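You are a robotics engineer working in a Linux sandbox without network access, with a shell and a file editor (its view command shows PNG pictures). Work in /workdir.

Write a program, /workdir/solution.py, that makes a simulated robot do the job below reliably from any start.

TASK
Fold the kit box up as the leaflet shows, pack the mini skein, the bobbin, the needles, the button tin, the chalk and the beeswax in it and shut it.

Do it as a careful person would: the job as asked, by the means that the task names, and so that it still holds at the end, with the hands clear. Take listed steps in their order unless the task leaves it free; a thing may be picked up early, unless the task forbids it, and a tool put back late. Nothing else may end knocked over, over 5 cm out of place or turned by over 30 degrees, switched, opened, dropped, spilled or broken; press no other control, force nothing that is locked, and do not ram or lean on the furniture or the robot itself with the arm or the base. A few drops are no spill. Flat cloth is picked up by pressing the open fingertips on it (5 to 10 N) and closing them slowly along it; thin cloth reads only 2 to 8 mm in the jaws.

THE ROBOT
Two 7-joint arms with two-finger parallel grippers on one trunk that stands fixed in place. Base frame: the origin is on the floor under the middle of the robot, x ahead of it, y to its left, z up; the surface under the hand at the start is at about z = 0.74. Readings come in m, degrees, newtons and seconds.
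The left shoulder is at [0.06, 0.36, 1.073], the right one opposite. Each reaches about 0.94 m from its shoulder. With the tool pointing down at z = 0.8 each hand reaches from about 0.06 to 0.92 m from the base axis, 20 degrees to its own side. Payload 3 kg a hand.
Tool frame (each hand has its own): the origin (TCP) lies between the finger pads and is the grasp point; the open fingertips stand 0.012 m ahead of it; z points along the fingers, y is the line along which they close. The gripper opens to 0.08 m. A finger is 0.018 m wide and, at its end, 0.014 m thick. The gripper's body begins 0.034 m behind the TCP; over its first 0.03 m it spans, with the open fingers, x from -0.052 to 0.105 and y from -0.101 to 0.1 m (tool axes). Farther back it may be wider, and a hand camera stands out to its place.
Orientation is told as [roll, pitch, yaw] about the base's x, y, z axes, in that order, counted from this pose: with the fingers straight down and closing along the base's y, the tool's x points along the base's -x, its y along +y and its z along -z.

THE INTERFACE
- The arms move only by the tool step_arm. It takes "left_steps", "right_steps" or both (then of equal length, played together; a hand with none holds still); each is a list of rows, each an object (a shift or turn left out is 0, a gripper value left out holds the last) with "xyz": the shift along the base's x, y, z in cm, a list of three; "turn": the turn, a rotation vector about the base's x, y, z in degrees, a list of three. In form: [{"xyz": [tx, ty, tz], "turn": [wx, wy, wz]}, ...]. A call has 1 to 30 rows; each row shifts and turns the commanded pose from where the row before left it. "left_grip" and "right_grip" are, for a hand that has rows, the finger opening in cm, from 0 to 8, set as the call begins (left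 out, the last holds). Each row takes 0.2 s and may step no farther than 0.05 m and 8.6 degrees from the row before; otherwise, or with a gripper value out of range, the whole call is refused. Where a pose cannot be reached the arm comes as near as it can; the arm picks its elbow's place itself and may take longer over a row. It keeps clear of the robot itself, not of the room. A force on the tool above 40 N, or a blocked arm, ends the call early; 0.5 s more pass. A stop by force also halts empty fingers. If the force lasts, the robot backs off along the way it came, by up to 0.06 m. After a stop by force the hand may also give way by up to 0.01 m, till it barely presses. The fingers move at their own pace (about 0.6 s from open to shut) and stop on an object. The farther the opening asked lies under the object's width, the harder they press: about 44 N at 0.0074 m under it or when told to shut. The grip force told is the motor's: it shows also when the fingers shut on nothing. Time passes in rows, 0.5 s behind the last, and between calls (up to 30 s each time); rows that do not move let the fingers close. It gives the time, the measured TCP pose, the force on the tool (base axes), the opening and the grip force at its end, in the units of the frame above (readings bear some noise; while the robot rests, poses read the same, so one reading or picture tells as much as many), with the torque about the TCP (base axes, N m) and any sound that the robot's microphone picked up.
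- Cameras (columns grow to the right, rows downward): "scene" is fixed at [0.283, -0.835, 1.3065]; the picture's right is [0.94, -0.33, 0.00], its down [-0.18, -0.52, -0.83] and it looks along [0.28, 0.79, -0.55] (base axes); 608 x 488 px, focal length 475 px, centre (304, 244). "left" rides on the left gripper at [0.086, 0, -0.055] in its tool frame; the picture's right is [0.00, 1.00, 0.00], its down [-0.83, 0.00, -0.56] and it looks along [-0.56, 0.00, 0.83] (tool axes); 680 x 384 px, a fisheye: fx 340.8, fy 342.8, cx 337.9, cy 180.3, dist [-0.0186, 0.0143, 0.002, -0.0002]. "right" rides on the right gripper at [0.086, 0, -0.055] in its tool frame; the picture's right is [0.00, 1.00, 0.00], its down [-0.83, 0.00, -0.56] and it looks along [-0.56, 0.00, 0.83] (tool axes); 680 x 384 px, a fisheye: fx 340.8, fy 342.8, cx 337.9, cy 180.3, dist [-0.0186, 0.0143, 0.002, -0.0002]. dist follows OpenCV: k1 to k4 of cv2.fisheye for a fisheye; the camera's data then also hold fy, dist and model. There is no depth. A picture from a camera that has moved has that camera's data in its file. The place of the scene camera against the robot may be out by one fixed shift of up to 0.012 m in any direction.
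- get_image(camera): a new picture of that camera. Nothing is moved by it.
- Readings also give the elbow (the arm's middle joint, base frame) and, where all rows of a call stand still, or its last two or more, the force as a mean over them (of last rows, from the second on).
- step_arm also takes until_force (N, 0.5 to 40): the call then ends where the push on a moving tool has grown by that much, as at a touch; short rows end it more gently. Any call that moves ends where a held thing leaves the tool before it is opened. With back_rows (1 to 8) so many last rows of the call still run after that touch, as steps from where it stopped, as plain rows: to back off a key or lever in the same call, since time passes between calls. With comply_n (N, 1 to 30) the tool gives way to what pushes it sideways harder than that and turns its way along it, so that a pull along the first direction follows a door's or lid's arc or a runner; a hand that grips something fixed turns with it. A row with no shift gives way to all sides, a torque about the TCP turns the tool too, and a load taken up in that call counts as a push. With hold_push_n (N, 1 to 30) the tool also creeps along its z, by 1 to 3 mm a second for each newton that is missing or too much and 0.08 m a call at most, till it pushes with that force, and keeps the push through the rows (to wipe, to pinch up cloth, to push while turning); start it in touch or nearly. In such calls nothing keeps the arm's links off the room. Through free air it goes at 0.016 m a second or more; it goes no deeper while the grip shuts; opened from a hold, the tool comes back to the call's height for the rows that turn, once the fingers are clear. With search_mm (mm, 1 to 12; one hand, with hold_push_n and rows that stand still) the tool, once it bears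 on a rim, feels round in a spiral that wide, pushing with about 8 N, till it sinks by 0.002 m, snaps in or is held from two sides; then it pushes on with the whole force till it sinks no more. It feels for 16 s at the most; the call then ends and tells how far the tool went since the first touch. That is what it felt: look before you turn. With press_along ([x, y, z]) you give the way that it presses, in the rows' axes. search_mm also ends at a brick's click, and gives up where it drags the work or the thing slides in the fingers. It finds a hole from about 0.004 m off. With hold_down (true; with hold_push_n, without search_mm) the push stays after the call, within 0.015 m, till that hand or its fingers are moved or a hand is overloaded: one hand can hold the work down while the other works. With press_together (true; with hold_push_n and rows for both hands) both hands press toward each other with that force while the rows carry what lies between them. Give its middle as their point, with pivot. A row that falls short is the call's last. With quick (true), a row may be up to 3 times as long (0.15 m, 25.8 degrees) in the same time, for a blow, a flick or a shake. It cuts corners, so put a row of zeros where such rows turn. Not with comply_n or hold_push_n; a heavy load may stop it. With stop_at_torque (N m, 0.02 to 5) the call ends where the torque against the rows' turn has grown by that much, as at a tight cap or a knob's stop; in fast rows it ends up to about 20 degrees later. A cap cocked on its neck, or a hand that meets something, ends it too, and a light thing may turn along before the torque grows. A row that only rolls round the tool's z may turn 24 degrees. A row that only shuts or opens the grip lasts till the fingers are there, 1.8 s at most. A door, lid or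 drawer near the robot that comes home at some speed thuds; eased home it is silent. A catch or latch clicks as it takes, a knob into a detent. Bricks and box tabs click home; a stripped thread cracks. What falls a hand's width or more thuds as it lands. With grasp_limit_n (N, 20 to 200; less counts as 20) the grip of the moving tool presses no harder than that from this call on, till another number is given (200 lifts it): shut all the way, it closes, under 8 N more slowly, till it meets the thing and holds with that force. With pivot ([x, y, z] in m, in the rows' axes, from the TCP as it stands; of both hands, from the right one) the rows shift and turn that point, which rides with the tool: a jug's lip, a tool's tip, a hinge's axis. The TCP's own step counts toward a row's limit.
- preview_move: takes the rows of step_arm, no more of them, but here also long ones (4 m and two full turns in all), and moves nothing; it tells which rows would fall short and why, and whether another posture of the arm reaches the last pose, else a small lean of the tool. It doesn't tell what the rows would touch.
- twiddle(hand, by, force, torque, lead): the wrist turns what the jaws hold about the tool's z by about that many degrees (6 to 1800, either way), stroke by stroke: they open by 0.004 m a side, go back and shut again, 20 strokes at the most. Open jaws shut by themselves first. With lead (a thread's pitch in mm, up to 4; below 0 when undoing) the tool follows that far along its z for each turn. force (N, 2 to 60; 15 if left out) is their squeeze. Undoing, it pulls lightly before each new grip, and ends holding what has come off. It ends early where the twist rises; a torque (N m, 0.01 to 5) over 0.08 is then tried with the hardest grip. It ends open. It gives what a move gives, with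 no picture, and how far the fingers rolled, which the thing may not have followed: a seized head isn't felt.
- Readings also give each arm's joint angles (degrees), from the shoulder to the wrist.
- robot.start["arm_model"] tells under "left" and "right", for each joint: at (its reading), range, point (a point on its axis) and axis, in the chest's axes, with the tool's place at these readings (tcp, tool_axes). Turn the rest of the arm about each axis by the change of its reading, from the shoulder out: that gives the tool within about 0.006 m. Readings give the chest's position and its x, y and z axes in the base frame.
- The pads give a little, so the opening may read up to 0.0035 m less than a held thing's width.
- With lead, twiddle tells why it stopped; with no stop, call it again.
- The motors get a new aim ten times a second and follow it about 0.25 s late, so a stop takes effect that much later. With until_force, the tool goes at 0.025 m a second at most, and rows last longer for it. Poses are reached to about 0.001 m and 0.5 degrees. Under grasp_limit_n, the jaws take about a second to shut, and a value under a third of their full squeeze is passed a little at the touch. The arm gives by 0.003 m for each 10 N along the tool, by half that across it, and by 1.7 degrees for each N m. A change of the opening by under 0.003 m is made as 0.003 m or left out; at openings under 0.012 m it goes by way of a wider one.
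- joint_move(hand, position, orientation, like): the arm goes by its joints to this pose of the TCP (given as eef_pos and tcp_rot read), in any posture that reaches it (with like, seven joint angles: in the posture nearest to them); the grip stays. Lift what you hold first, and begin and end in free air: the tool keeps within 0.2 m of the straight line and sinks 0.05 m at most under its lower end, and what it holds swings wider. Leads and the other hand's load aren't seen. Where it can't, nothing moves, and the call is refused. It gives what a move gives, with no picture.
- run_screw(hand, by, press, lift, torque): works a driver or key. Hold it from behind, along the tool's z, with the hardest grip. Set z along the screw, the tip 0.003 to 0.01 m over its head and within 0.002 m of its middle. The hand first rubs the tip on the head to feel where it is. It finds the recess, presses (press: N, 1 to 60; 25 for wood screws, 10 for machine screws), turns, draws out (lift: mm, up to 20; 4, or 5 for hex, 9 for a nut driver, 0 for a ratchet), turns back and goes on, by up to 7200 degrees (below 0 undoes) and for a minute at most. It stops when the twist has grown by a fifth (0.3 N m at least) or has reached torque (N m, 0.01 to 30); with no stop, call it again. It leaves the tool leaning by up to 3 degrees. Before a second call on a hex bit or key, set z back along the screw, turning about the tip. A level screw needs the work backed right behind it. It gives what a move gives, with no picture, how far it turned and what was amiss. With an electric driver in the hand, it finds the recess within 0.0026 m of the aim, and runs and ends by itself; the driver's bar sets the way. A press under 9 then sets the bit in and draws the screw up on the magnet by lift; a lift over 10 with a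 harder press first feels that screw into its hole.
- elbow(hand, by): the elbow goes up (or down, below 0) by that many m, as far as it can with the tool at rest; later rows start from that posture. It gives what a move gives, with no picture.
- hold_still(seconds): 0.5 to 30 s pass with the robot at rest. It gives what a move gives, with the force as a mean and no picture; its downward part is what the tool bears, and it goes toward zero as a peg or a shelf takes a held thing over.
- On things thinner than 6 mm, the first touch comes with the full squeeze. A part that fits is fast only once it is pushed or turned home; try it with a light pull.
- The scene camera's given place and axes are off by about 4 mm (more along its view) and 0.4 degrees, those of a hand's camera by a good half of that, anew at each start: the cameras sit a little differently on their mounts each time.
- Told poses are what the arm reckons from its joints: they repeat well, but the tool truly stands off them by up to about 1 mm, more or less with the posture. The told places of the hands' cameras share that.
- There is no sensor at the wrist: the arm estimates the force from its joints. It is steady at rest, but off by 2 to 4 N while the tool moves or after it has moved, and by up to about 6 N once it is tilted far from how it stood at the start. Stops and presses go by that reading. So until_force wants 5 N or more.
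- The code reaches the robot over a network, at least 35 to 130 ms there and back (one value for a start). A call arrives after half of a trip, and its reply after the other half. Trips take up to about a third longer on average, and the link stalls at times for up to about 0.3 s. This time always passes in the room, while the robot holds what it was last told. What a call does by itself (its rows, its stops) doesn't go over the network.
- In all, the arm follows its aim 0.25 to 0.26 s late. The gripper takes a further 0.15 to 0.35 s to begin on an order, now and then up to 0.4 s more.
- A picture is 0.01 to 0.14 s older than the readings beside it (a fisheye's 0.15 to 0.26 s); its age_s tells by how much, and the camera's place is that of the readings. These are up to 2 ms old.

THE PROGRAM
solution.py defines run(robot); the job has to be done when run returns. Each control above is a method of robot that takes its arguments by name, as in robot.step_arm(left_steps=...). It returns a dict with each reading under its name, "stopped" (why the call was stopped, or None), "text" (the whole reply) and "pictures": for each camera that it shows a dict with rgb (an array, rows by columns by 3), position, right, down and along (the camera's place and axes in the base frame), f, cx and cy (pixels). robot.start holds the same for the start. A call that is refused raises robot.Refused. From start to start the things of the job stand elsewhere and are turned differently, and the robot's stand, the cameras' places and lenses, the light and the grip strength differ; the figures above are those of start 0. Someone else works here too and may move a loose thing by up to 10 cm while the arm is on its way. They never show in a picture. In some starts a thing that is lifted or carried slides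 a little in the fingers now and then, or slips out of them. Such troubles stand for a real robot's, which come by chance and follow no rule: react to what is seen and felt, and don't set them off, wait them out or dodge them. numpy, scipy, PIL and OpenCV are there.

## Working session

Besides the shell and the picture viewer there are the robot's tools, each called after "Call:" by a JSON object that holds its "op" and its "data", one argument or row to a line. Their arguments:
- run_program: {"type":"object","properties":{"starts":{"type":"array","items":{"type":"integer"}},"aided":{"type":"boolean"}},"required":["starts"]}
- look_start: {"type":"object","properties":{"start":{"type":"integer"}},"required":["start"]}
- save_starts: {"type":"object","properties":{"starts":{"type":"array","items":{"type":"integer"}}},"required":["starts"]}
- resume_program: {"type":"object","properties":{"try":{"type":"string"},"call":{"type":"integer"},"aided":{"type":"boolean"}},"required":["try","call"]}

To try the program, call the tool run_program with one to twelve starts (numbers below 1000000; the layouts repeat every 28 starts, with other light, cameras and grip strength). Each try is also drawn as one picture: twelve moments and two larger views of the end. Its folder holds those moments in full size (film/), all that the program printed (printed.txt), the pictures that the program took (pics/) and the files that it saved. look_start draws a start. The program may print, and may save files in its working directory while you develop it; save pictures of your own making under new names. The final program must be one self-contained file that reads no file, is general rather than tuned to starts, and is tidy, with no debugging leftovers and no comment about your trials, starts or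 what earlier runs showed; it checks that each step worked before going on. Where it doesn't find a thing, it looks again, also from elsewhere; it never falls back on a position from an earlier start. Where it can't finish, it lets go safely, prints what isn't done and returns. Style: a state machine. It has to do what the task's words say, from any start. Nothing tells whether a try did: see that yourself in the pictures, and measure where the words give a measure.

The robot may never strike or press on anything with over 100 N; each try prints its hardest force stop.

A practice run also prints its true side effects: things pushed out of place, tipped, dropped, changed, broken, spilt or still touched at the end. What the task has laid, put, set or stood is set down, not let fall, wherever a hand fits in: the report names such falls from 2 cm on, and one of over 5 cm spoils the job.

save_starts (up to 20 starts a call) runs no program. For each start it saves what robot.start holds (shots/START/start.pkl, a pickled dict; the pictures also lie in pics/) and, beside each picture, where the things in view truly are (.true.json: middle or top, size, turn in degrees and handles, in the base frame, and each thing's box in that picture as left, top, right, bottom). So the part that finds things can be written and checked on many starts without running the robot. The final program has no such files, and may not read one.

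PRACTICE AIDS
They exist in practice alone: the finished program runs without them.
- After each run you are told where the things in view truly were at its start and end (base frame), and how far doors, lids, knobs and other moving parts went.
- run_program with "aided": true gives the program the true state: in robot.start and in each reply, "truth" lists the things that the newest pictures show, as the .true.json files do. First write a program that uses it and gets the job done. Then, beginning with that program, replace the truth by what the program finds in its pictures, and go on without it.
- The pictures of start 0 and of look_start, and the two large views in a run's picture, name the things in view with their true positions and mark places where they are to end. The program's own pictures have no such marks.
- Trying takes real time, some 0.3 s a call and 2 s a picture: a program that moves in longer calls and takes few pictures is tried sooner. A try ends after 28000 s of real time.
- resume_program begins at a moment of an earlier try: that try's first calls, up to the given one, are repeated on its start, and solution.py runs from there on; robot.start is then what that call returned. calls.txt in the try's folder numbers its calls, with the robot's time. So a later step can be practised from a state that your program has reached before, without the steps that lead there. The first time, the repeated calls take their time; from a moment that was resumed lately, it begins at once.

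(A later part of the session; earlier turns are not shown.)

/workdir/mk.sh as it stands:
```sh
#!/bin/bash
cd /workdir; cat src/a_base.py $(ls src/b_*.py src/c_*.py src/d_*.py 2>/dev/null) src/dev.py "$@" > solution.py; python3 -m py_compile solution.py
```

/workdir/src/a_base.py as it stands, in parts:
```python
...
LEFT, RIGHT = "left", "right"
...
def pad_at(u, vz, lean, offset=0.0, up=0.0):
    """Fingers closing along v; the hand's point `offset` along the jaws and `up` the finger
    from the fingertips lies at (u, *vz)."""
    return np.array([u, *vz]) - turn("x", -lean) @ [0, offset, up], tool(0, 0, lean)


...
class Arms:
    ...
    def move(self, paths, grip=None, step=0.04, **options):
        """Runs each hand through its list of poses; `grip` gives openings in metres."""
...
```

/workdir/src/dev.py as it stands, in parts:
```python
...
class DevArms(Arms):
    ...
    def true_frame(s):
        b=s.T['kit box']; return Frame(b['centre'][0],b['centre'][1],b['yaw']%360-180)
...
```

Call:
{"op": "resume_program", "data": {
  "try": "071_start5",
  "call": 104,
  "aided": true
}}

```text
start 5: the program ran to its end; ended at 257 s after 7 calls; force stops 0; side effects: none; picture: runs/072_start5/film.png
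truly, at the start (base frame, m): kit box middle [0.52, -0.049, 0.741], turned -178.0 degrees; mini skein middle [0.419, 0.186, 0.75], turned 85.0 degrees; kit box inside top [0.52, -0.051, 0.743], turned -178.0 degrees; bobbin middle [0.54, 0.451, 0.75], turned 163.0 degrees; needles middle [0.577, 0.351, 0.748], turned 84.0 degrees; button tin middle [0.641, 0.221, 0.749], turned 156.0 degrees; chalk middle [0.461, 0.264, 0.748], turned 158.0 degrees; beeswax middle [0.628, 0.452, 0.748], turned 153.0 degrees; kit box front wall middle [0.516, 0.084, 0.741], turned to -0.0 degrees (shut 90.0, open 0.0); kit box wall top middle [0.516, 0.114, 0.741], turned to -0.0 degrees (shut 90.0, open 0.0); kit box inner wall middle [0.515, 0.143, 0.741], turned to 0.0 degrees (shut 90.0, open 0.0); kit box left front ear middle [0.644, 0.087, 0.741], turned to -0.0 degrees (shut 90.0, open 0.0); kit box left side middle [0.648, -0.046, 0.741], turned to 0.0 degrees (shut 90.0, open 0.0); kit box right front ear middle [0.389, 0.08, 0.741], turned to -0.0 degrees (shut 90.0, open 0.0); kit box right side middle [0.392, -0.053, 0.741], turned to 0.0 degrees (shut 90.0, open 0.0); kit box back wall middle [0.524, -0.182, 0.741], turned to -0.0 degrees (shut 90.0, open 0.0)
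truly, at the end (base frame, m): kit box middle [0.52, -0.117, 0.742], turned -180.0 degrees; mini skein middle [0.419, 0.186, 0.75], turned 85.0 degrees; kit box inside top [0.52, -0.119, 0.743], turned -180.0 degrees; needles middle [0.577, 0.351, 0.748], turned 84.0 degrees; button tin middle [0.641, 0.221, 0.749], turned 156.0 degrees; chalk middle [0.461, 0.264, 0.748], turned 158.0 degrees; kit box inner wall middle [0.52, -0.017, 0.771], turned to 108.0 degrees (shut 90.0, open 0.0); kit box front wall middle [0.52, -0.01, 0.768], turned to 89.7 degrees (shut 90.0, open 0.0); kit box wall top middle [0.52, -0.013, 0.796], turned to 69.9 degrees (shut 90.0, open 0.0); kit box right front ear middle [0.447, -0.014, 0.769], turned to 89.6 degrees (shut 90.0, open 0.0); kit box right side middle [0.418, -0.117, 0.768], turned to 88.4 degrees (shut 90.0, open 0.0); kit box left side middle [0.622, -0.116, 0.768], turned to 88.5 degrees (shut 90.0, open 0.0); kit box lid middle [0.522, -0.378, 0.741], turned to 0.0 degrees (shut 90.0, open 0.0); kit box back wall middle [0.521, -0.25, 0.742], turned to -0.0 degrees (shut 90.0, open 0.0); kit box right back ear middle [0.414, -0.25, 0.768], turned to -10.1 degrees (shut 90.0, open 0.0); kit box left back ear middle [0.63, -0.248, 0.768], turned to -12.5 degrees (shut 90.0, open 0.0)
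truly, parts that move: kit box front wall turns from 90 (shut) to 0 (open) degrees: -0 at the start, -0 to 90.5 on the way, 89.7 at the end; kit box wall top turns from 90 (shut) to 0 (open) degrees: -0 at the start, -0 to 97.4 on the way, 69.9 at the end; kit box inner wall turns from 90 (shut) to 0 (open) degrees: 0 at the start, 0 to 109.8 on the way, 108 at the end; kit box left front ear turns from 90 (shut) to 0 (open) degrees: -0 at the start, -0 to 90.5 on the way, 89.6 at the end; kit box left side turns from 90 (shut) to 0 (open) degrees: 0 at the start, 0 to 90.6 on the way, 88.5 at the end; kit box right front ear turns from 90 (shut) to 0 (open) degrees: -0 at the start, -0 to 90.5 on the way, 89.6 at the end; kit box right side turns from 90 (shut) to 0 (open) degrees: 0 at the start, 0 to 90.2 on the way, 88.4 at the end; kit box back wall turns from 90 (shut) to 0 (open) degrees: -0 at the start, -0.2 to -0 on the way, -0 at the end
244s #1 main R -0,-201,200 F0,-2,0 w39.5 s-3 L -0,103,22 F-0,-1,3 w29.7 s-4 | 0,0 y0 WT=70 RFE=90 IW=108 FW=90 RBE=-10 RS=88 LFE=90 LS=88 RW=1 LBE=-12
246s #2 down L -0,103,14 F-0,-2,3 w29.7 s-4 | 0,0 y0 
False 69.8 108.5
248s #3 down L -0,103,11 F1,-1,2 w29.7 s-4 | 0,0 y0 
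False 69.7 108.5
250s #4 down L 0,103,11 F-2,1,8 w29.7 s-4 | 0,0 y0 
False 69.8 108.4
251s #5 down L 0,103,11 F-3,0,14 w29.7 s-3 | 0,0 y0 
False 69.9 108.2
255s #6 main L 0,103,11 F-3,0,14 w29.7 s-3 R -0,-201,200 F0,-2,0 w39.5 s-3 | 0,0 y0 
False 70.0 108.0
256s #7 up L -0,104,20 F-1,-2,0 w29.7 s-4 | 0,0 y0 
False 69.9 108.0
END  | 0,0 y0 WT=70 RFE=90 IW=108 FW=90 RBE=-10 RS=88 LFE=90 BW=0 LS=88 RW=1 LBE=-12 LID=0
```

```bash
cd /workdir; cat runs/033_start5/printed.txt | cut -c1-150 | tail -12; cat runs/034_start5/printed.txt | cut -c1-150; cat > e.py <<'E'
LOUD=True
def main(a):
    a.frame=a.true_frame(); U=0
    G=lambda z,v=0.1035,l=0:pad_at(U,(v,z),l)
    def go(p,**k): a.move({LEFT:[p]*3},step=0.001,**k); print(a.clicked,a.A['FW'],a.A['WT'],a.A['IW'])
    a.move({LEFT:[G(0.012)]},step=0.003)
    go(G(0.002)); go(G(-0.001))
    for v in (0.100,0.097,0.1035,0.107,0.110,0.1035): go(G(-0.001,v))
    go(G(0.014))
E
./mk.sh e.py; tail -1 runs/072_start5/calls.txt
```

```text
[] []
#5  L 1.2,101.9,12.8 F-2.9,2.4,17.4 w12.6 || -0,0,2 y-178 t0 LS=88 RS=90 LFE=90 RFE=90 RBE=-1 FW=90 WT=53 IW=121 RW=1
[] []
#6  L 1.3,101.8,12.7 F-6.0,4.1,24.8 w12.9 || -0,0,2 y-178 t0 LS=88 RS=90 LFE=90 RFE=90 RBE=-1 FW=90 WT=54 IW=120 RW=1
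[] []
#7  L 1.8,102.8,12.4 F-5.2,3.5,23.8 w8.7 || -1,-1,2 y-178 t0 LS=88 RS=90 LFE=90 RFE=90 RBE=-1 FW=90 WT=59 IW=120 RW=1
[] []
#8 wait L 2.0,102.5,12.2 F-4.5,3.4,23.4 w8.7 R -101.7,-74.1,30.2 F-0.2,-3.5,0.6 w2.5 || -1,-1,2 y-178 t0 LS=88 RS=90 LFE=90 RFE=90 RBE=-1 FW=90 WT=60 
#9 free L -0.1,102.8,100.6 F-1,-0,1 w39.8 || 0,-0,2 y-178 t0 LS=80 RS=90 LFE=87 RFE=90 RBE=-1 FW=52 WT=32 IW=79 RW=1
#10  R -102.0,-74.5,109.8 F0,-2,0 w39.8 || 0,-0,2 y-178 t0 LS=80 RS=80 LFE=87 RFE=90 RBE=-1 FW=52 WT=32 IW=79 RW=1
     || 0,-0,2 y-178 t0 RS=80 LFE=87 RFE=90 RBE=-1 FW=52 WT=32 IW=79
     || 0,-0,2 y-178 t0 RS=80 LFE=87 RFE=90 RBE=-1 FW=52 WT=32 IW=79
more [  1.8 100.9  12.5] [-2. -1.  6.] 12.3 2 d pose is now the measured one False LS=87.9 FW=90.2 WT=58.5 IW=116.9
wait [  2.1 101.   12.5] [-2. -1.  6.] 12.3 3  False LS=87.9 FW=90.2 WT=58.3 IW=116.9
v0.105 [  2.2 100.3  11.1] [-3.  6. 33.] 14.0 8  False LS=88.3 FW=90.4 WT=68.7 IW=105.3
v0.102 [  2.2 100.   11. ] [-4. 11. 35.] 14.0 8  False LS=88.3 FW=90.5 WT=69.4 IW=104.5
v0.108 [  2.2 100.5  10.9] [-3.  0. 32.] 13.7 6  False LS=88.3 FW=89.5 WT=70.6 IW=103.7
v0.111 [  2.2 100.6  10.9] [-1. -6. 30.] 13.4 6  False LS=88.3 FW=89.5 WT=70.7 IW=103.7
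v0.114 [  2.1 100.7  11.2] [ -0. -13.  28.] 13.4 6  False LS=88.3 FW=89.5 WT=70.7 IW=103.8
v0.108 [  2.1 100.6  11.2] [-2.  2. 32.] 13.4 6  False LS=88.3 FW=89.5 WT=70.6 IW=103.9
g20 [  2.3 101.1  11.3] [-3.  0. 32.] 12.3 19  False LS=88.2 FW=89.6 WT=69.9 IW=105.8
wait [  2.5 102.3  11.1] [-2.  2. 32.] 9.0 20  False LS=88.4 FW=90.0 WT=71.3 IW=108.8
v0.104 [  2.5 102.1  10.9] [-3. 10. 34.] 9.2 21  False LS=88.5 FW=90.4 WT=73.0 IW=107.1
v0.1 [  3.4 100.3  10.6] [-2. 15. 33.] 9.2 21  False LS=88.6 FW=90.5 WT=74.6 IW=105.6
v0.108 [  3.4 100.6  10.4] [ 1. -2. 28.] 9.2 21  False LS=88.7 FW=89.9 WT=77.0 IW=103.4
v0.112 [  2.8 102.2  10.4] [ 2. -7. 27.] 9.2 21  False LS=88.7 FW=89.7 WT=78.4 IW=101.9
v0.116 [  2.4 103.6  10.3] [  1. -12.  26.] 9.2 21  False LS=88.7 FW=89.7 WT=79.5 IW=100.9
v0.108 [  2.4 103.4  10.2] [-2.  4. 30.] 9.2 21  True LS=88.8 FW=90.0 WT=80.2 IW=100.2
     || 0,-0,2 y-178 t0 LS=89 RS=90 LFE=90 RFE=90 RBE=-1 FW=90 WT=80 IW=100
111 256.5 s step_arm
```

Call:
{"op": "resume_program", "data": {
  "try": "072_start5",
  "call": 111,
  "aided": true
}}

```text
start 5: the program ran to its end; ended at 278 s after 10 calls; force stops 0; side effects: none; picture: runs/073_start5/film.png
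truly, at the start (base frame, m): kit box middle [0.52, -0.049, 0.741], turned -178.0 degrees; mini skein middle [0.419, 0.186, 0.75], turned 85.0 degrees; kit box inside top [0.52, -0.051, 0.743], turned -178.0 degrees; bobbin middle [0.54, 0.451, 0.75], turned 163.0 degrees; needles middle [0.577, 0.351, 0.748], turned 84.0 degrees; button tin middle [0.641, 0.221, 0.749], turned 156.0 degrees; chalk middle [0.461, 0.264, 0.748], turned 158.0 degrees; beeswax middle [0.628, 0.452, 0.748], turned 153.0 degrees; kit box front wall middle [0.516, 0.084, 0.741], turned to -0.0 degrees (shut 90.0, open 0.0); kit box wall top middle [0.516, 0.114, 0.741], turned to -0.0 degrees (shut 90.0, open 0.0); kit box inner wall middle [0.515, 0.143, 0.741], turned to 0.0 degrees (shut 90.0, open 0.0); kit box left front ear middle [0.644, 0.087, 0.741], turned to -0.0 degrees (shut 90.0, open 0.0); kit box left side middle [0.648, -0.046, 0.741], turned to 0.0 degrees (shut 90.0, open 0.0); kit box right front ear middle [0.389, 0.08, 0.741], turned to -0.0 degrees (shut 90.0, open 0.0); kit box right side middle [0.392, -0.053, 0.741], turned to 0.0 degrees (shut 90.0, open 0.0); kit box back wall middle [0.524, -0.182, 0.741], turned to -0.0 degrees (shut 90.0, open 0.0)
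truly, at the end (base frame, m): kit box middle [0.521, -0.117, 0.742], turned -180.0 degrees; mini skein middle [0.419, 0.186, 0.75], turned 85.0 degrees; kit box inside top [0.521, -0.119, 0.743], turned -180.0 degrees; bobbin middle [0.54, 0.451, 0.75], turned 163.0 degrees; needles middle [0.577, 0.351, 0.748], turned 84.0 degrees; button tin middle [0.641, 0.221, 0.749], turned 156.0 degrees; chalk middle [0.461, 0.264, 0.748], turned 158.0 degrees; beeswax middle [0.628, 0.452, 0.748], turned 153.0 degrees; kit box front wall middle [0.52, -0.01, 0.768], turned to 89.7 degrees (shut 90.0, open 0.0); kit box inner wall middle [0.52, -0.018, 0.771], turned to 106.8 degrees (shut 90.0, open 0.0); kit box wall top middle [0.52, -0.014, 0.796], turned to 70.2 degrees (shut 90.0, open 0.0); kit box right front ear middle [0.447, -0.014, 0.769], turned to 89.6 degrees (shut 90.0, open 0.0); kit box right side middle [0.419, -0.118, 0.768], turned to 88.3 degrees (shut 90.0, open 0.0); kit box left side middle [0.623, -0.116, 0.768], turned to 88.3 degrees (shut 90.0, open 0.0); kit box lid middle [0.523, -0.378, 0.741], turned to 0.1 degrees (shut 90.0, open 0.0); kit box back wall middle [0.522, -0.25, 0.742], turned to -0.1 degrees (shut 90.0, open 0.0)
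truly, parts that move: kit box front wall turns from 90 (shut) to 0 (open) degrees: -0 at the start, -0 to 90.5 on the way, 89.7 at the end; kit box wall top turns from 90 (shut) to 0 (open) degrees: -0 at the start, -0 to 70.5 on the way, 70.2 at the end; kit box inner wall turns from 90 (shut) to 0 (open) degrees: 0 at the start, 0 to 108.5 on the way, 106.8 at the end; kit box left front ear turns from 90 (shut) to 0 (open) degrees: -0 at the start, -0 to -0 on the way, -0 at the end; kit box left side turns from 90 (shut) to 0 (open) degrees: 0 at the start, 0 to 88.5 on the way, 88.3 at the end; kit box right front ear turns from 90 (shut) to 0 (open) degrees: -0 at the start, -0 to 90.5 on the way, 89.6 at the end; kit box right side turns from 90 (shut) to 0 (open) degrees: 0 at the start, 0 to 88.5 on the way, 88.3 at the end; kit box back wall turns from 90 (shut) to 0 (open) degrees: -0 at the start, -3.3 to -0 on the way, -0.1 at the end
258s #1 main L 0,103,12 F-0,-1,2 w29.7 s-4 | 0,0 y0 IW=108 FW=90 WT=70 RFE=90 RS=88 LS=88
261s #2 go L 1,102,11 F-6,2,22 w29.7 s-3 | 1,0 y0 
False 89.8 70.1 107.8
262s #3 go L 1,102,11 F-9,4,28 w29.7 s-3 | 1,0 y0 
False 89.9 70.1 107.7
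264s #4 go L 2,99,11 F-7,6,28 w29.7 s-3 | 2,-2 y0 WT=69
False 90.5 69.3 108.4
266s #5 go L 3,98,11 F-5,8,27 w29.7 s-3 | 3,-4 y0 
False 90.5 69.3 108.3
268s #6 go L 3,99,11 F-2,-4,24 w29.7 s-3 | 3,-4 y0 IW=107 WT=70 BW=-1
False 89.7 70.4 107.2
270s #7 go L 3,102,11 F-1,-6,23 w29.7 s-3 | 3,-3 y0 t3 BW=-3 RBE=-10
False 89.6 70.4 107.0
272s #8 go L 3,106,11 F-2,-5,24 w29.7 s-3 | 3,-2 y0 t6 LID=-2
False 89.6 70.5 106.9
274s #9 go L 3,100,11 F-1,-4,24 w29.7 s-3 | 3,-3 y0 LID=0 BW=0
False 89.6 70.5 106.7
278s #10 go L -0,103,14 F1,-1,1 w29.7 s-3 | 1,0 y0 
False 89.7 70.2 106.8
END  | 1,0 y0 IW=107 FW=90 WT=70 RFE=90 RS=88 LS=88 LID=0 BW=0 RBE=-10
```

```bash
cd /workdir && cat src/a_base.py && cat src/c_fold.py
```

```text
"""Fold the kit box up as the leaflet shows, pack the six things in it and shut it.

Work is planned in the box frame: the origin lies on the table under the middle of the box's
floor, u runs across the box away from the robot, v from the lid toward the front wall, z up.
A hand's pose is the point between its fingertips together with its rotation matrix.
"""
import cv2
import numpy as np
from scipy.optimize import least_squares
from scipy.spatial.transform import Rotation

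LEFT, RIGHT = "left", "right"
HANDS = (LEFT, RIGHT)
OTHER = {LEFT: RIGHT, RIGHT: LEFT}
OWN_SIDE = {LEFT: 1, RIGHT: -1}
NEAR, FAR = -1, 1
BACK, FRONT = -1, 1

TABLE_Z = 0.74
TIP = 0.012          # from the TCP to the fingertips
FINGER = 0.009       # half a finger's width
FINGER_THICK = 0.014

# The blank, from crease to crease.
HALF_CARD = 0.0015
HALF_U, HALF_V = 0.1015, 0.1065
WALL = 0.053
EAR_V = 0.103
WALL_TOP = 0.0067
INNER = 0.051
BACK_WALL = 0.0525
LID = 0.203
LID_U = 0.097
WING = 0.045
WING_V = -0.26
FLAP = 0.045
LID_END = HALF_V + BACK_WALL + LID


# ---------------------------------------------------------------------------------- geometry

def sind(a):
    return np.sin(np.radians(a))


def cosd(a):
    return np.cos(np.radians(a))


def heading(a):
    return np.array([cosd(a), sind(a)])


def turn(axis, degrees):
    return Rotation.from_euler(axis, degrees, degrees=True).as_matrix()


DOWN = np.diag([-1.0, 1.0, -1.0])


def tool(yaw=0.0, lean_u=0.0, lean_v=0.0):
    """Fingers down, closing along v at yaw 0, the wrist leaning toward +u and +v."""
    return turn("x", -lean_v) @ turn("y", lean_u) @ turn("z", yaw) @ DOWN


def across(hand, lean=0.0):
    """Fingers closing along u, with the camera and the lean on the hand's own side."""
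    return tool(-90 * OWN_SIDE[hand], 0, OWN_SIDE[hand] * lean)


def at(u, v, z, rotation):
    return np.array([u, v, z], float), rotation


def shifted(pose, du=0.0, dv=0.0, dz=0.0):
    return pose[0] + [du, dv, dz], pose[1]


def pad_at(u, vz, lean, offset=0.0, up=0.0):
    """Fingers closing along v; the hand's point `offset` along the jaws and `up` the finger
    from the fingertips lies at (u, *vz)."""
    return np.array([u, *vz]) - turn("x", -lean) @ [0, offset, up], tool(0, 0, lean)


class Frame:
    """A place and turn on the table top."""

    def __init__(self, x=0.0, y=0.0, yaw=0.0):
        self.x, self.y, self.yaw = float(x), float(y), float(yaw)
        self.origin = np.array([x, y, TABLE_Z])
        self.axes = turn("z", yaw)

    def to_base(self, points):
        return np.asarray(points, float) @ self.axes.T + self.origin

    def from_base(self, points):
        return (np.asarray(points, float) - self.origin) @ self.axes

    def pose_to_base(self, pose):
        return self.to_base(pose[0]), self.axes @ pose[1]

    def pose_from_base(self, pose):
        return self.from_base(pose[0]), self.axes.T @ pose[1]

    def toward(self, other, share):
        return Frame(*(a + (b - a) * share for a, b in
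                       zip((self.x, self.y, self.yaw), (other.x, other.y, other.yaw))))


# -------------------------------------------------------------------------------------- arms

class Setback(Exception):
    """A step did not go as planned."""


class Chain:
    """An arm's joints. Its swivel is how far the elbow is turned from upright to the left."""

    def __init__(self, start, hand):
        model = start["arm_model"][hand]
        chest, axes = np.array(start["chest position"]), np.array(start["chest axes"])
        self.rest = np.array(model["at"])
        self.limits = np.array(model["range"]).T
        self.points = chest + np.array(model["point"]) @ axes
        self.axes = np.array(model["axis"]) @ axes
        self.tcp = chest + np.array(model["tcp"]) @ axes
        self.rotation = (np.array(model["tool_axes"]) @ axes).T

    def forward(self, angles):
        """The TCP, the tool's rotation and a point on each joint's axis."""
        turns = Rotation.from_rotvec(self.axes * (angles - self.rest)[:, None], degrees=True).as_matrix()
        rotation, shift, points = np.eye(3), np.zeros(3), []
        for point, joint in zip(self.points, turns):
            points.append(rotation @ point + shift)
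            shift = shift + rotation @ (point - joint @ point)
            rotation = rotation @ joint
        return rotation @ self.tcp + shift, rotation @ self.rotation, np.array(points)

    @staticmethod
    def swivel(points):
        shoulder, elbow, wrist = points[[1, 3, 5]]
        left = np.cross([0, 0, 1], wrist - shoulder)
        up = np.cross(wrist - shoulder, left)
        out = elbow - shoulder
        return np.degrees(np.arctan2(out @ left / np.linalg.norm(left), out @ up / np.linalg.norm(up)))

    def solve(self, tcp, rotation, swivel):
        """Joint angles for that pose and swivel with the elbow above the arm, or None."""
        def errors(angles):
            place, axes, points = self.forward(angles)
            return np.r_[place - tcp, 0.3 * Rotation.from_matrix(axes @ rotation.T).as_rotvec(),
                         0.002 * (self.swivel(points) - swivel), 1e-6 * angles[2]]

        way = tcp - self.points[0]
        bearing = np.degrees(np.arctan2(way[1], way[0])) * np.sign(self.axes[0, 2])
        for roll in (-45, -150, 60):
            fit = least_squares(errors, [bearing, 20, 0, 110, 0, 50, roll], max_nfev=40,
                                bounds=(self.limits[0] + 4, self.limits[1] - 4))
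            if np.linalg.norm(fit.fun[:6]) < 0.001:
                return fit.x
        return None


class Arms:
    """Moves the hands through poses given in `frame`."""

    MAX_ROWS = 30
    ROW_TURN = 8.0

    def __init__(self, robot):
        self.robot = robot
        self.reply = robot.start
        self.frame = Frame()
        self.clicked = False
        self.chains = {hand: Chain(robot.start, hand) for hand in HANDS}
        self.aim = {hand: self.tcp(hand) for hand in HANDS}

    def call(self, name, **arguments):
        try:
            self.reply = getattr(self.robot, name)(**arguments)
        except self.robot.Refused as refusal:
            raise Setback(f"{name} was refused: {refusal}") from refusal
        self.clicked |= "click" in self.reply["text"]
        return self.reply

    def tcp(self, hand):
        rotation = turn("xyz", self.reply[hand + "_tcp_rot"]) @ DOWN
        return np.array(self.reply[hand + "_eef_pos"]), rotation

    def tip_pose(self, tcp):
        return self.frame.pose_from_base((tcp[0] + TIP * tcp[1][:, 2], tcp[1]))

    def pose(self, hand):
        """Where the hand is."""
        return self.tip_pose(self.tcp(hand))

    def aimed(self, hand):
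        """Where the hand was told to be."""
        return self.tip_pose(self.aim[hand])

    def force(self, hand):
        reading = self.reply.get(hand + "_mean force", self.reply[hand + "_ft_force"])
        return np.array(reading) @ self.frame.axes

    def opening(self, hand):
        return self.reply[hand + "_gripper_width"]

    def swivel(self, hand):
        return Chain.swivel(self.chains[hand].forward(np.array(self.reply[hand + "_joint angles"]))[2])

    def tcp_for(self, pose):
        tip, rotation = self.frame.pose_to_base(pose)
        return tip - TIP * rotation[:, 2], rotation

    def rows(self, paths, step):
        """Cuts the hands' paths into rows, so that they pass their poses together."""
        count = max(len(path) for path in paths.values())
        rows = {hand: [] for hand in paths}
        now = {hand: self.aim[hand] for hand in paths}
        for k in range(count):
            legs = {}
            for hand, path in paths.items():
                tcp, rotation = self.tcp_for(path[min(k, len(path) - 1)])
                swing = Rotation.from_matrix(rotation @ now[hand][1].T).as_rotvec(degrees=True)
                legs[hand] = tcp - now[hand][0], swing
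                now[hand] = tcp, rotation
            parts = 1 + int(max(max(np.linalg.norm(shift) / step, np.linalg.norm(swing) / self.ROW_TURN)
                                for shift, swing in legs.values()) - 1e-6)
            for hand, (shift, swing) in legs.items():
                row = {"xyz": (shift * 100 / parts).tolist(), "turn": (swing / parts).tolist()}
                rows[hand] += [row] * parts
        return rows, now

    def move(self, paths, grip=None, step=0.04, **options):
        """Runs each hand through its list of poses; `grip` gives openings in metres."""
        rows, ends = self.rows(paths, step)
        options.update({hand + "_grip": 100 * width for hand, width in (grip or {}).items()})
        for first in range(0, len(next(iter(rows.values()))), self.MAX_ROWS):
            steps = {hand + "_steps": rows[hand][first:first + self.MAX_ROWS] for hand in rows}
            reply = self.call("step_arm", **steps, **options)
            short = [hand for hand in rows if hand + " hand out of reach" in reply["text"]]
            if reply["stopped"] or short:
                for hand in HANDS if reply["stopped"] else rows:
                    self.aim[hand] = self.tcp(hand)
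                raise Setback(reply["stopped"] or f"the {short[0]} hand fell short")
        self.aim.update(ends)

    def travel(self, hand, pose, swivel):
        """Goes through free air by the joints and arrives with the elbow at that swivel."""
        tcp, rotation = self.tcp_for(pose)
        angles = self.chains[hand].solve(tcp, rotation, swivel)
        if angles is None:
            raise Setback(f"the {hand} hand has no posture for its goal")
        reply = self.call("joint_move", hand=hand, position=tcp.tolist(), like=angles.tolist(),
                          orientation=Rotation.from_matrix(rotation @ DOWN).as_euler("xyz", degrees=True).tolist())
        if reply["stopped"]:
            self.aim = {each: self.tcp(each) for each in HANDS}
            raise Setback(reply["stopped"])
        self.aim[hand] = tcp, rotation

    def set_grip(self, hand, width, rows=5, **options):
        self.move({hand: [self.aimed(hand)] * rows}, {hand: width}, **options)

    def wait(self, seconds):
        self.call("hold_still", seconds=seconds)


# ----------------------------------------------------------------------------------- folding

HOME = {LEFT: at(0, 0.2, 0.2, across(LEFT)), RIGHT: at(0, -0.2, 0.2, across(RIGHT))}
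CLEAR_Z = 0.11
SQUEEZE_N = 24       # keeps a card's edge on the pad that lifts it
GIVE_PER_N = 0.0005  # how far an arm gives sideways


def go_home(arms):
    arms.move({hand: [HOME[hand]] for hand in HANDS}, dict.fromkeys(HANDS, 0.08))


def lane(hand):
    """Where a hand waits while the left one works on the near side and the right on the far."""
    own = OWN_SIDE[hand]
    return at(-0.14 * own, 0.2 * own, 0.16, tool(-45 * own))


def back_off(arms):
    """Lets go, rises straight up and goes home."""
    for hand in HANDS:
        if 0.001 < arms.opening(hand) < 0.02:
            arms.set_grip(hand, 0.04)
    poses = {hand: arms.pose(hand) for hand in HANDS}
    apart = poses[LEFT][0][:2] - poses[RIGHT][0][:2]
    apart *= 0.04 / np.linalg.norm(apart)
    arms.move({hand: [shifted(pose, *apart * OWN_SIDE[hand] * share, max(0, z - pose[0][2]))
                      for share, z in ((0.3, 0.06), (1, 0.15))] for hand, pose in poses.items()}, step=0.02)
    if poses[LEFT][0][1] - poses[RIGHT][0][1] < 0.1:
        arms.move({hand: [lane(hand)] for hand in HANDS})
    go_home(arms)


def drag_blank(arms, way):
    """Presses a fingertip on the floor and one on the lid and takes the blank along `way`."""
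    spots = {LEFT: (0, 0.06), RIGHT: (0, -0.24)}

    def press(hand, z, frame=arms.frame):
        pose = at(*spots[hand], z, tool(-45 * OWN_SIDE[hand]))
        return arms.frame.pose_from_base(frame.pose_to_base(pose))

    arms.move({hand: [press(hand, 0.1), press(hand, 0.006)] for hand in HANDS}, dict.fromkeys(HANDS, 0))
    arms.move({hand: [press(hand, 0.001)] * 3 for hand in HANDS}, step=0.001)
    arms.move({hand: [press(hand, 0.001, frame) for frame in way] for hand in HANDS}, step=0.01)
    arms.frame = way[-1]
    arms.move({hand: [shifted(arms.aimed(hand), dz=dz) for dz in (0, 0.01, 0.1)] for hand in HANDS})


def lift_arc(width, squeezed):
    """(reach, height, tilt) of a pad that squeezes a panel's edge and lifts it, while the
    hand tilts just enough for its other finger to keep the card behind the crease down."""
    for angle in (1.5, 3, *range(5, 26, 2), 28, 31, 35, 40, 45, 50, 55, 55):
        height = width * sind(angle)
        reach = squeezed - width * (1 - cosd(angle)) - HALF_CARD * sind(angle)
        tilt = np.degrees(np.arcsin((height - 0.0035) / 0.09))
        yield reach + 0.006 * max(0, angle - 20) / 35, height - 0.002 * angle / 55, min(tilt, 10)


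def fold_panel(arms, side, crease, width, v, other_is_flat, overbend, seconds):
    """Stands a side wall or a wing up: one hand bars the way on the opposite side, the other
    lifts the panel's edge with a pad and then bends it far enough over to stay upright."""
    near, far = LEFT, RIGHT
    worker, helper = (near, far) if side == NEAR else (far, near)
    own = OWN_SIDE[worker]
    edge = crease + width
    radius = width - 0.012

    def pad(reach, z, tilt):
        rotation = tool(-90 * own, -side * tilt, own * 10)
        lean = turn("x", -own * 10) @ turn("y", -side * tilt)
        return np.array([side * reach, v, z + FINGER * sind(10)]) + lean @ [-side * 0.04, 0, 0], rotation

    def bar(gap, z):
        if other_is_flat:
            return at(-side * (edge + FINGER + gap), v, FINGER_THICK * sind(17) + z, tool(0, 0, -own * 17))
        return at(-side * (crease + HALF_CARD + FINGER + gap), v, 0.001 + z, tool(0, -side * 9, 0))

    def push(reach, z):
        return at(side * (reach + FINGER), v, z, tool())

    def bend(angle):
        reach, z = radius * heading(angle) + 0.0005 * heading(angle + 90)
        return push(crease + reach, HALF_CARD + z)

    def bent_angle():
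        u, _, z = arms.pose(worker)[0]
        return np.degrees(np.arctan2(z - HALF_CARD, abs(u) - FINGER - crease) + HALF_CARD / radius)

    arms.move({hand: [lane(hand)] for hand in HANDS})
    arms.move({worker: [pad(edge + 0.011, 0.14, -3), pad(edge + 0.008, 0.02, -3), pad(edge + 0.008, 0.004, -3)],
               helper: [bar(0.012, 0.14), bar(0.008, 0.02), bar(0.008, 0.004)]},
              {worker: 0.08, helper: 0 if other_is_flat else 0.08})
    arms.move({worker: [pad(edge + 0.008, 0, -3)], helper: [bar(0.008, -0.0005)]}, step=0.0007)
    # The squeeze makes the far arm give upward and the near one downward.
    sink = {near: -0.0003, far: -0.0035}

    def squeeze(depth):
        arms.move({worker: [pad(edge - depth, sink[worker], -3)] * 3,
                   helper: [bar(-depth, sink[helper] - 0.0007)]}, step=0.002)
        return (arms.force(far)[0] - arms.force(near)[0]) / 2

    arms.move({worker: [pad(edge - 0.001, -0.0003, -3)], helper: [bar(-0.001, -0.0005)]}, step=0.003)
    depth = 0.0105
    force = squeeze(depth)
    if force < SQUEEZE_N / 3:
        raise Setback("the card's edges are not between the hands")
    if force < SQUEEZE_N - 2:
        depth += min(0.005, (SQUEEZE_N - force) * GIVE_PER_N)
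        squeeze(depth)
    arms.move({worker: [pad(reach, z + 0.7 * sink[worker], tilt) for reach, z, tilt in lift_arc(width, edge - depth)]},
              step=0.01)
    if abs(arms.force(helper)[0]) < 7:
        raise Setback("the edge slipped off the pad")
    arms.move({worker: [pad(edge - 0.009, 0.68 * width, 0), pad(edge + 0.001, 0.05, 0),
                        push(edge + 0.004, 0.045), push(edge + 0.004, 0.006)],
               helper: [bar(-0.001, -0.001)]}, step=0.02)
    rising = [push(crease + width * cosd(a) - 0.002, max(0.006, width * sind(a) - 0.017))
              for a in (25, 30, 40, 50, 60, 70, 80)]
    arms.move({worker: rising, helper: [bar(-0.003, sink[helper] / 2 - 0.001)]}, step=0.01)
    arms.move({worker: [bend(a) for a in np.linspace(90, overbend, 10)] + [bend(overbend)] * 2}, step=0.01)
    aim = overbend
    for _ in range(round(seconds / 3)):
        aim = np.clip(aim + np.clip(overbend - bent_angle(), -4, 4), overbend - 5, overbend + 10)
        arms.move({worker: [bend(aim)] * 12}, step=0.001)
    leaving = [bend(a) for a in np.linspace(overbend, 90, 6)]
    arms.move({worker: leaving + [push(crease + 0.024, radius)], helper: [bar(-0.001, -0.001)]}, step=0.01)
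    arms.move({worker: [push(crease + 0.024, radius), push(crease + 0.024, CLEAR_Z)],
               helper: [bar(0.012, 0.006), bar(0.012, CLEAR_Z)]})
    arms.move({hand: [shifted(arms.aimed(hand), du=du, dz=0.04), lane(hand)]
               for hand, du in ((near, -0.02), (far, 0.02))})


def wall_grip(hand, side, v, z=0.025, lean=12, out=0.0):
    return at(side * (HALF_U + out), v, z, across(hand, lean))


def take_wall(arms, hand, side, v, **along):
    """Pinches a side wall; `along` gives paths for the other hand meanwhile."""
    arms.move({hand: [wall_grip(hand, side, v, z, out=0.003) for z in (CLEAR_Z, 0.025)], **along},
              {hand: 0.04})
    arms.move({hand: [wall_grip(hand, side, v)] * 6}, {hand: 0})
    if not 0.001 < arms.opening(hand) < 0.005:
        raise Setback("the side wall is not in the jaws")


def leave_wall(arms, hand):
    pose = arms.aimed(hand)
    arms.move({hand: [pose] * 4 + [shifted(pose, dz=CLEAR_Z - pose[0][2])]}, {hand: 0.04})


def fold_ear(arms, side, end):
    """One hand holds the side wall, the other sweeps its ear inward and well past square."""
    worker = LEFT if end == FRONT else RIGHT
    helper = OTHER[worker]

    def sweep(angle, z=0.024, gap=0.0):
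        along = np.array([-side * sind(angle), end * cosd(angle), 0])
        normal = np.array([side * cosd(angle), end * sind(angle), 0])
        off = HALF_CARD + gap + 0.016 * abs(normal[0]) + FINGER * abs(normal[1])
        return np.array([side * HALF_U, end * EAR_V, z]) + 0.035 * along + off * normal, across(worker, 5)

    arms.set_grip(worker, 0, rows=1)
    take_wall(arms, helper, side, -end * 0.065, **{worker: [sweep(0, CLEAR_Z, 0.024), sweep(0, gap=0.024)]})
    angles = np.linspace(0, 155, 14)
    arms.move({worker: [sweep(a) for a in angles] + [sweep(angles[-1])] * 2}, step=0.012)
    arms.wait(3)
    arms.move({worker: [sweep(a) for a in angles[:6:-1]] + [sweep(80, gap=0.008), sweep(80, CLEAR_Z, 0.008)]},
              step=0.02)
    leave_wall(arms, helper)


def front_point(wall, top, inner, reach, off):
    """(v, z) of the inner wall's point `reach` from its crease and `off` toward its outer face."""
    total = wall + top + inner
    return (np.array([HALF_V, HALF_CARD]) + WALL * heading(wall) + WALL_TOP * heading(wall + top)
            + reach * heading(total) + off * heading(total - 90))


def raise_front(arms):
    """The right hand tips the tray up, so that a left finger gets under the front's edge and
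    stands the front wall up."""
    u, half, rise = -0.06, 0.02, 0.045
    length = WALL + WALL_TOP + INNER
    edge_rise = (LID_U + WING - u) * rise / (LID_U + WING + HALF_U)

    def hold(share):
        return wall_grip(RIGHT, NEAR, -0.075, 0.025 + rise * share, out=-0.004 * share)

    def scoop(angle, lean, z=0.0):
        if angle + lean < 90:
            return pad_at(u, front_point(angle, 0, 0, INNER, HALF_CARD) + [0, z], lean, half, 0.016)
        return pad_at(u, front_point(angle, 0, 0, INNER - 0.016, HALF_CARD), lean, half)

    arms.set_grip(LEFT, 2 * half, rows=1)
    take_wall(arms, RIGHT, NEAR, -0.075, left=[pad_at(u, (0.25, 0.12), 10, half)])
    arms.move({RIGHT: [hold(1)] * 3}, step=0.01)
    under = scoop(0, 30, edge_rise)
    arms.move({LEFT: [shifted(under, dv=0.03, dz=0.03), shifted(under, dv=0.025), shifted(under, dv=-0.001)]},
              step=0.02)
    shares = np.linspace(1, 0, 7)[1:]
    arms.move({LEFT: [scoop(np.degrees(np.arcsin(edge_rise * (1 - s) / length)), 30, edge_rise * s)
                      for s in shares],
               RIGHT: [hold(s) for s in shares]})
    arms.move({LEFT: [scoop(a, np.interp(a, [40, 90], [30, 15])) for a in [*range(25, 95, 5), 90, 90]]},
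              step=0.01)
    arms.wait(2)
    arms.move({LEFT: [scoop(a, 20) for a in (80, 70, 60, 50, 40)]
               + [pad_at(u, vz, 20, half) for vz in ((0.215, 0.06), (0.215, 0.11), (0.275, 0.11))]}, step=0.02)
```

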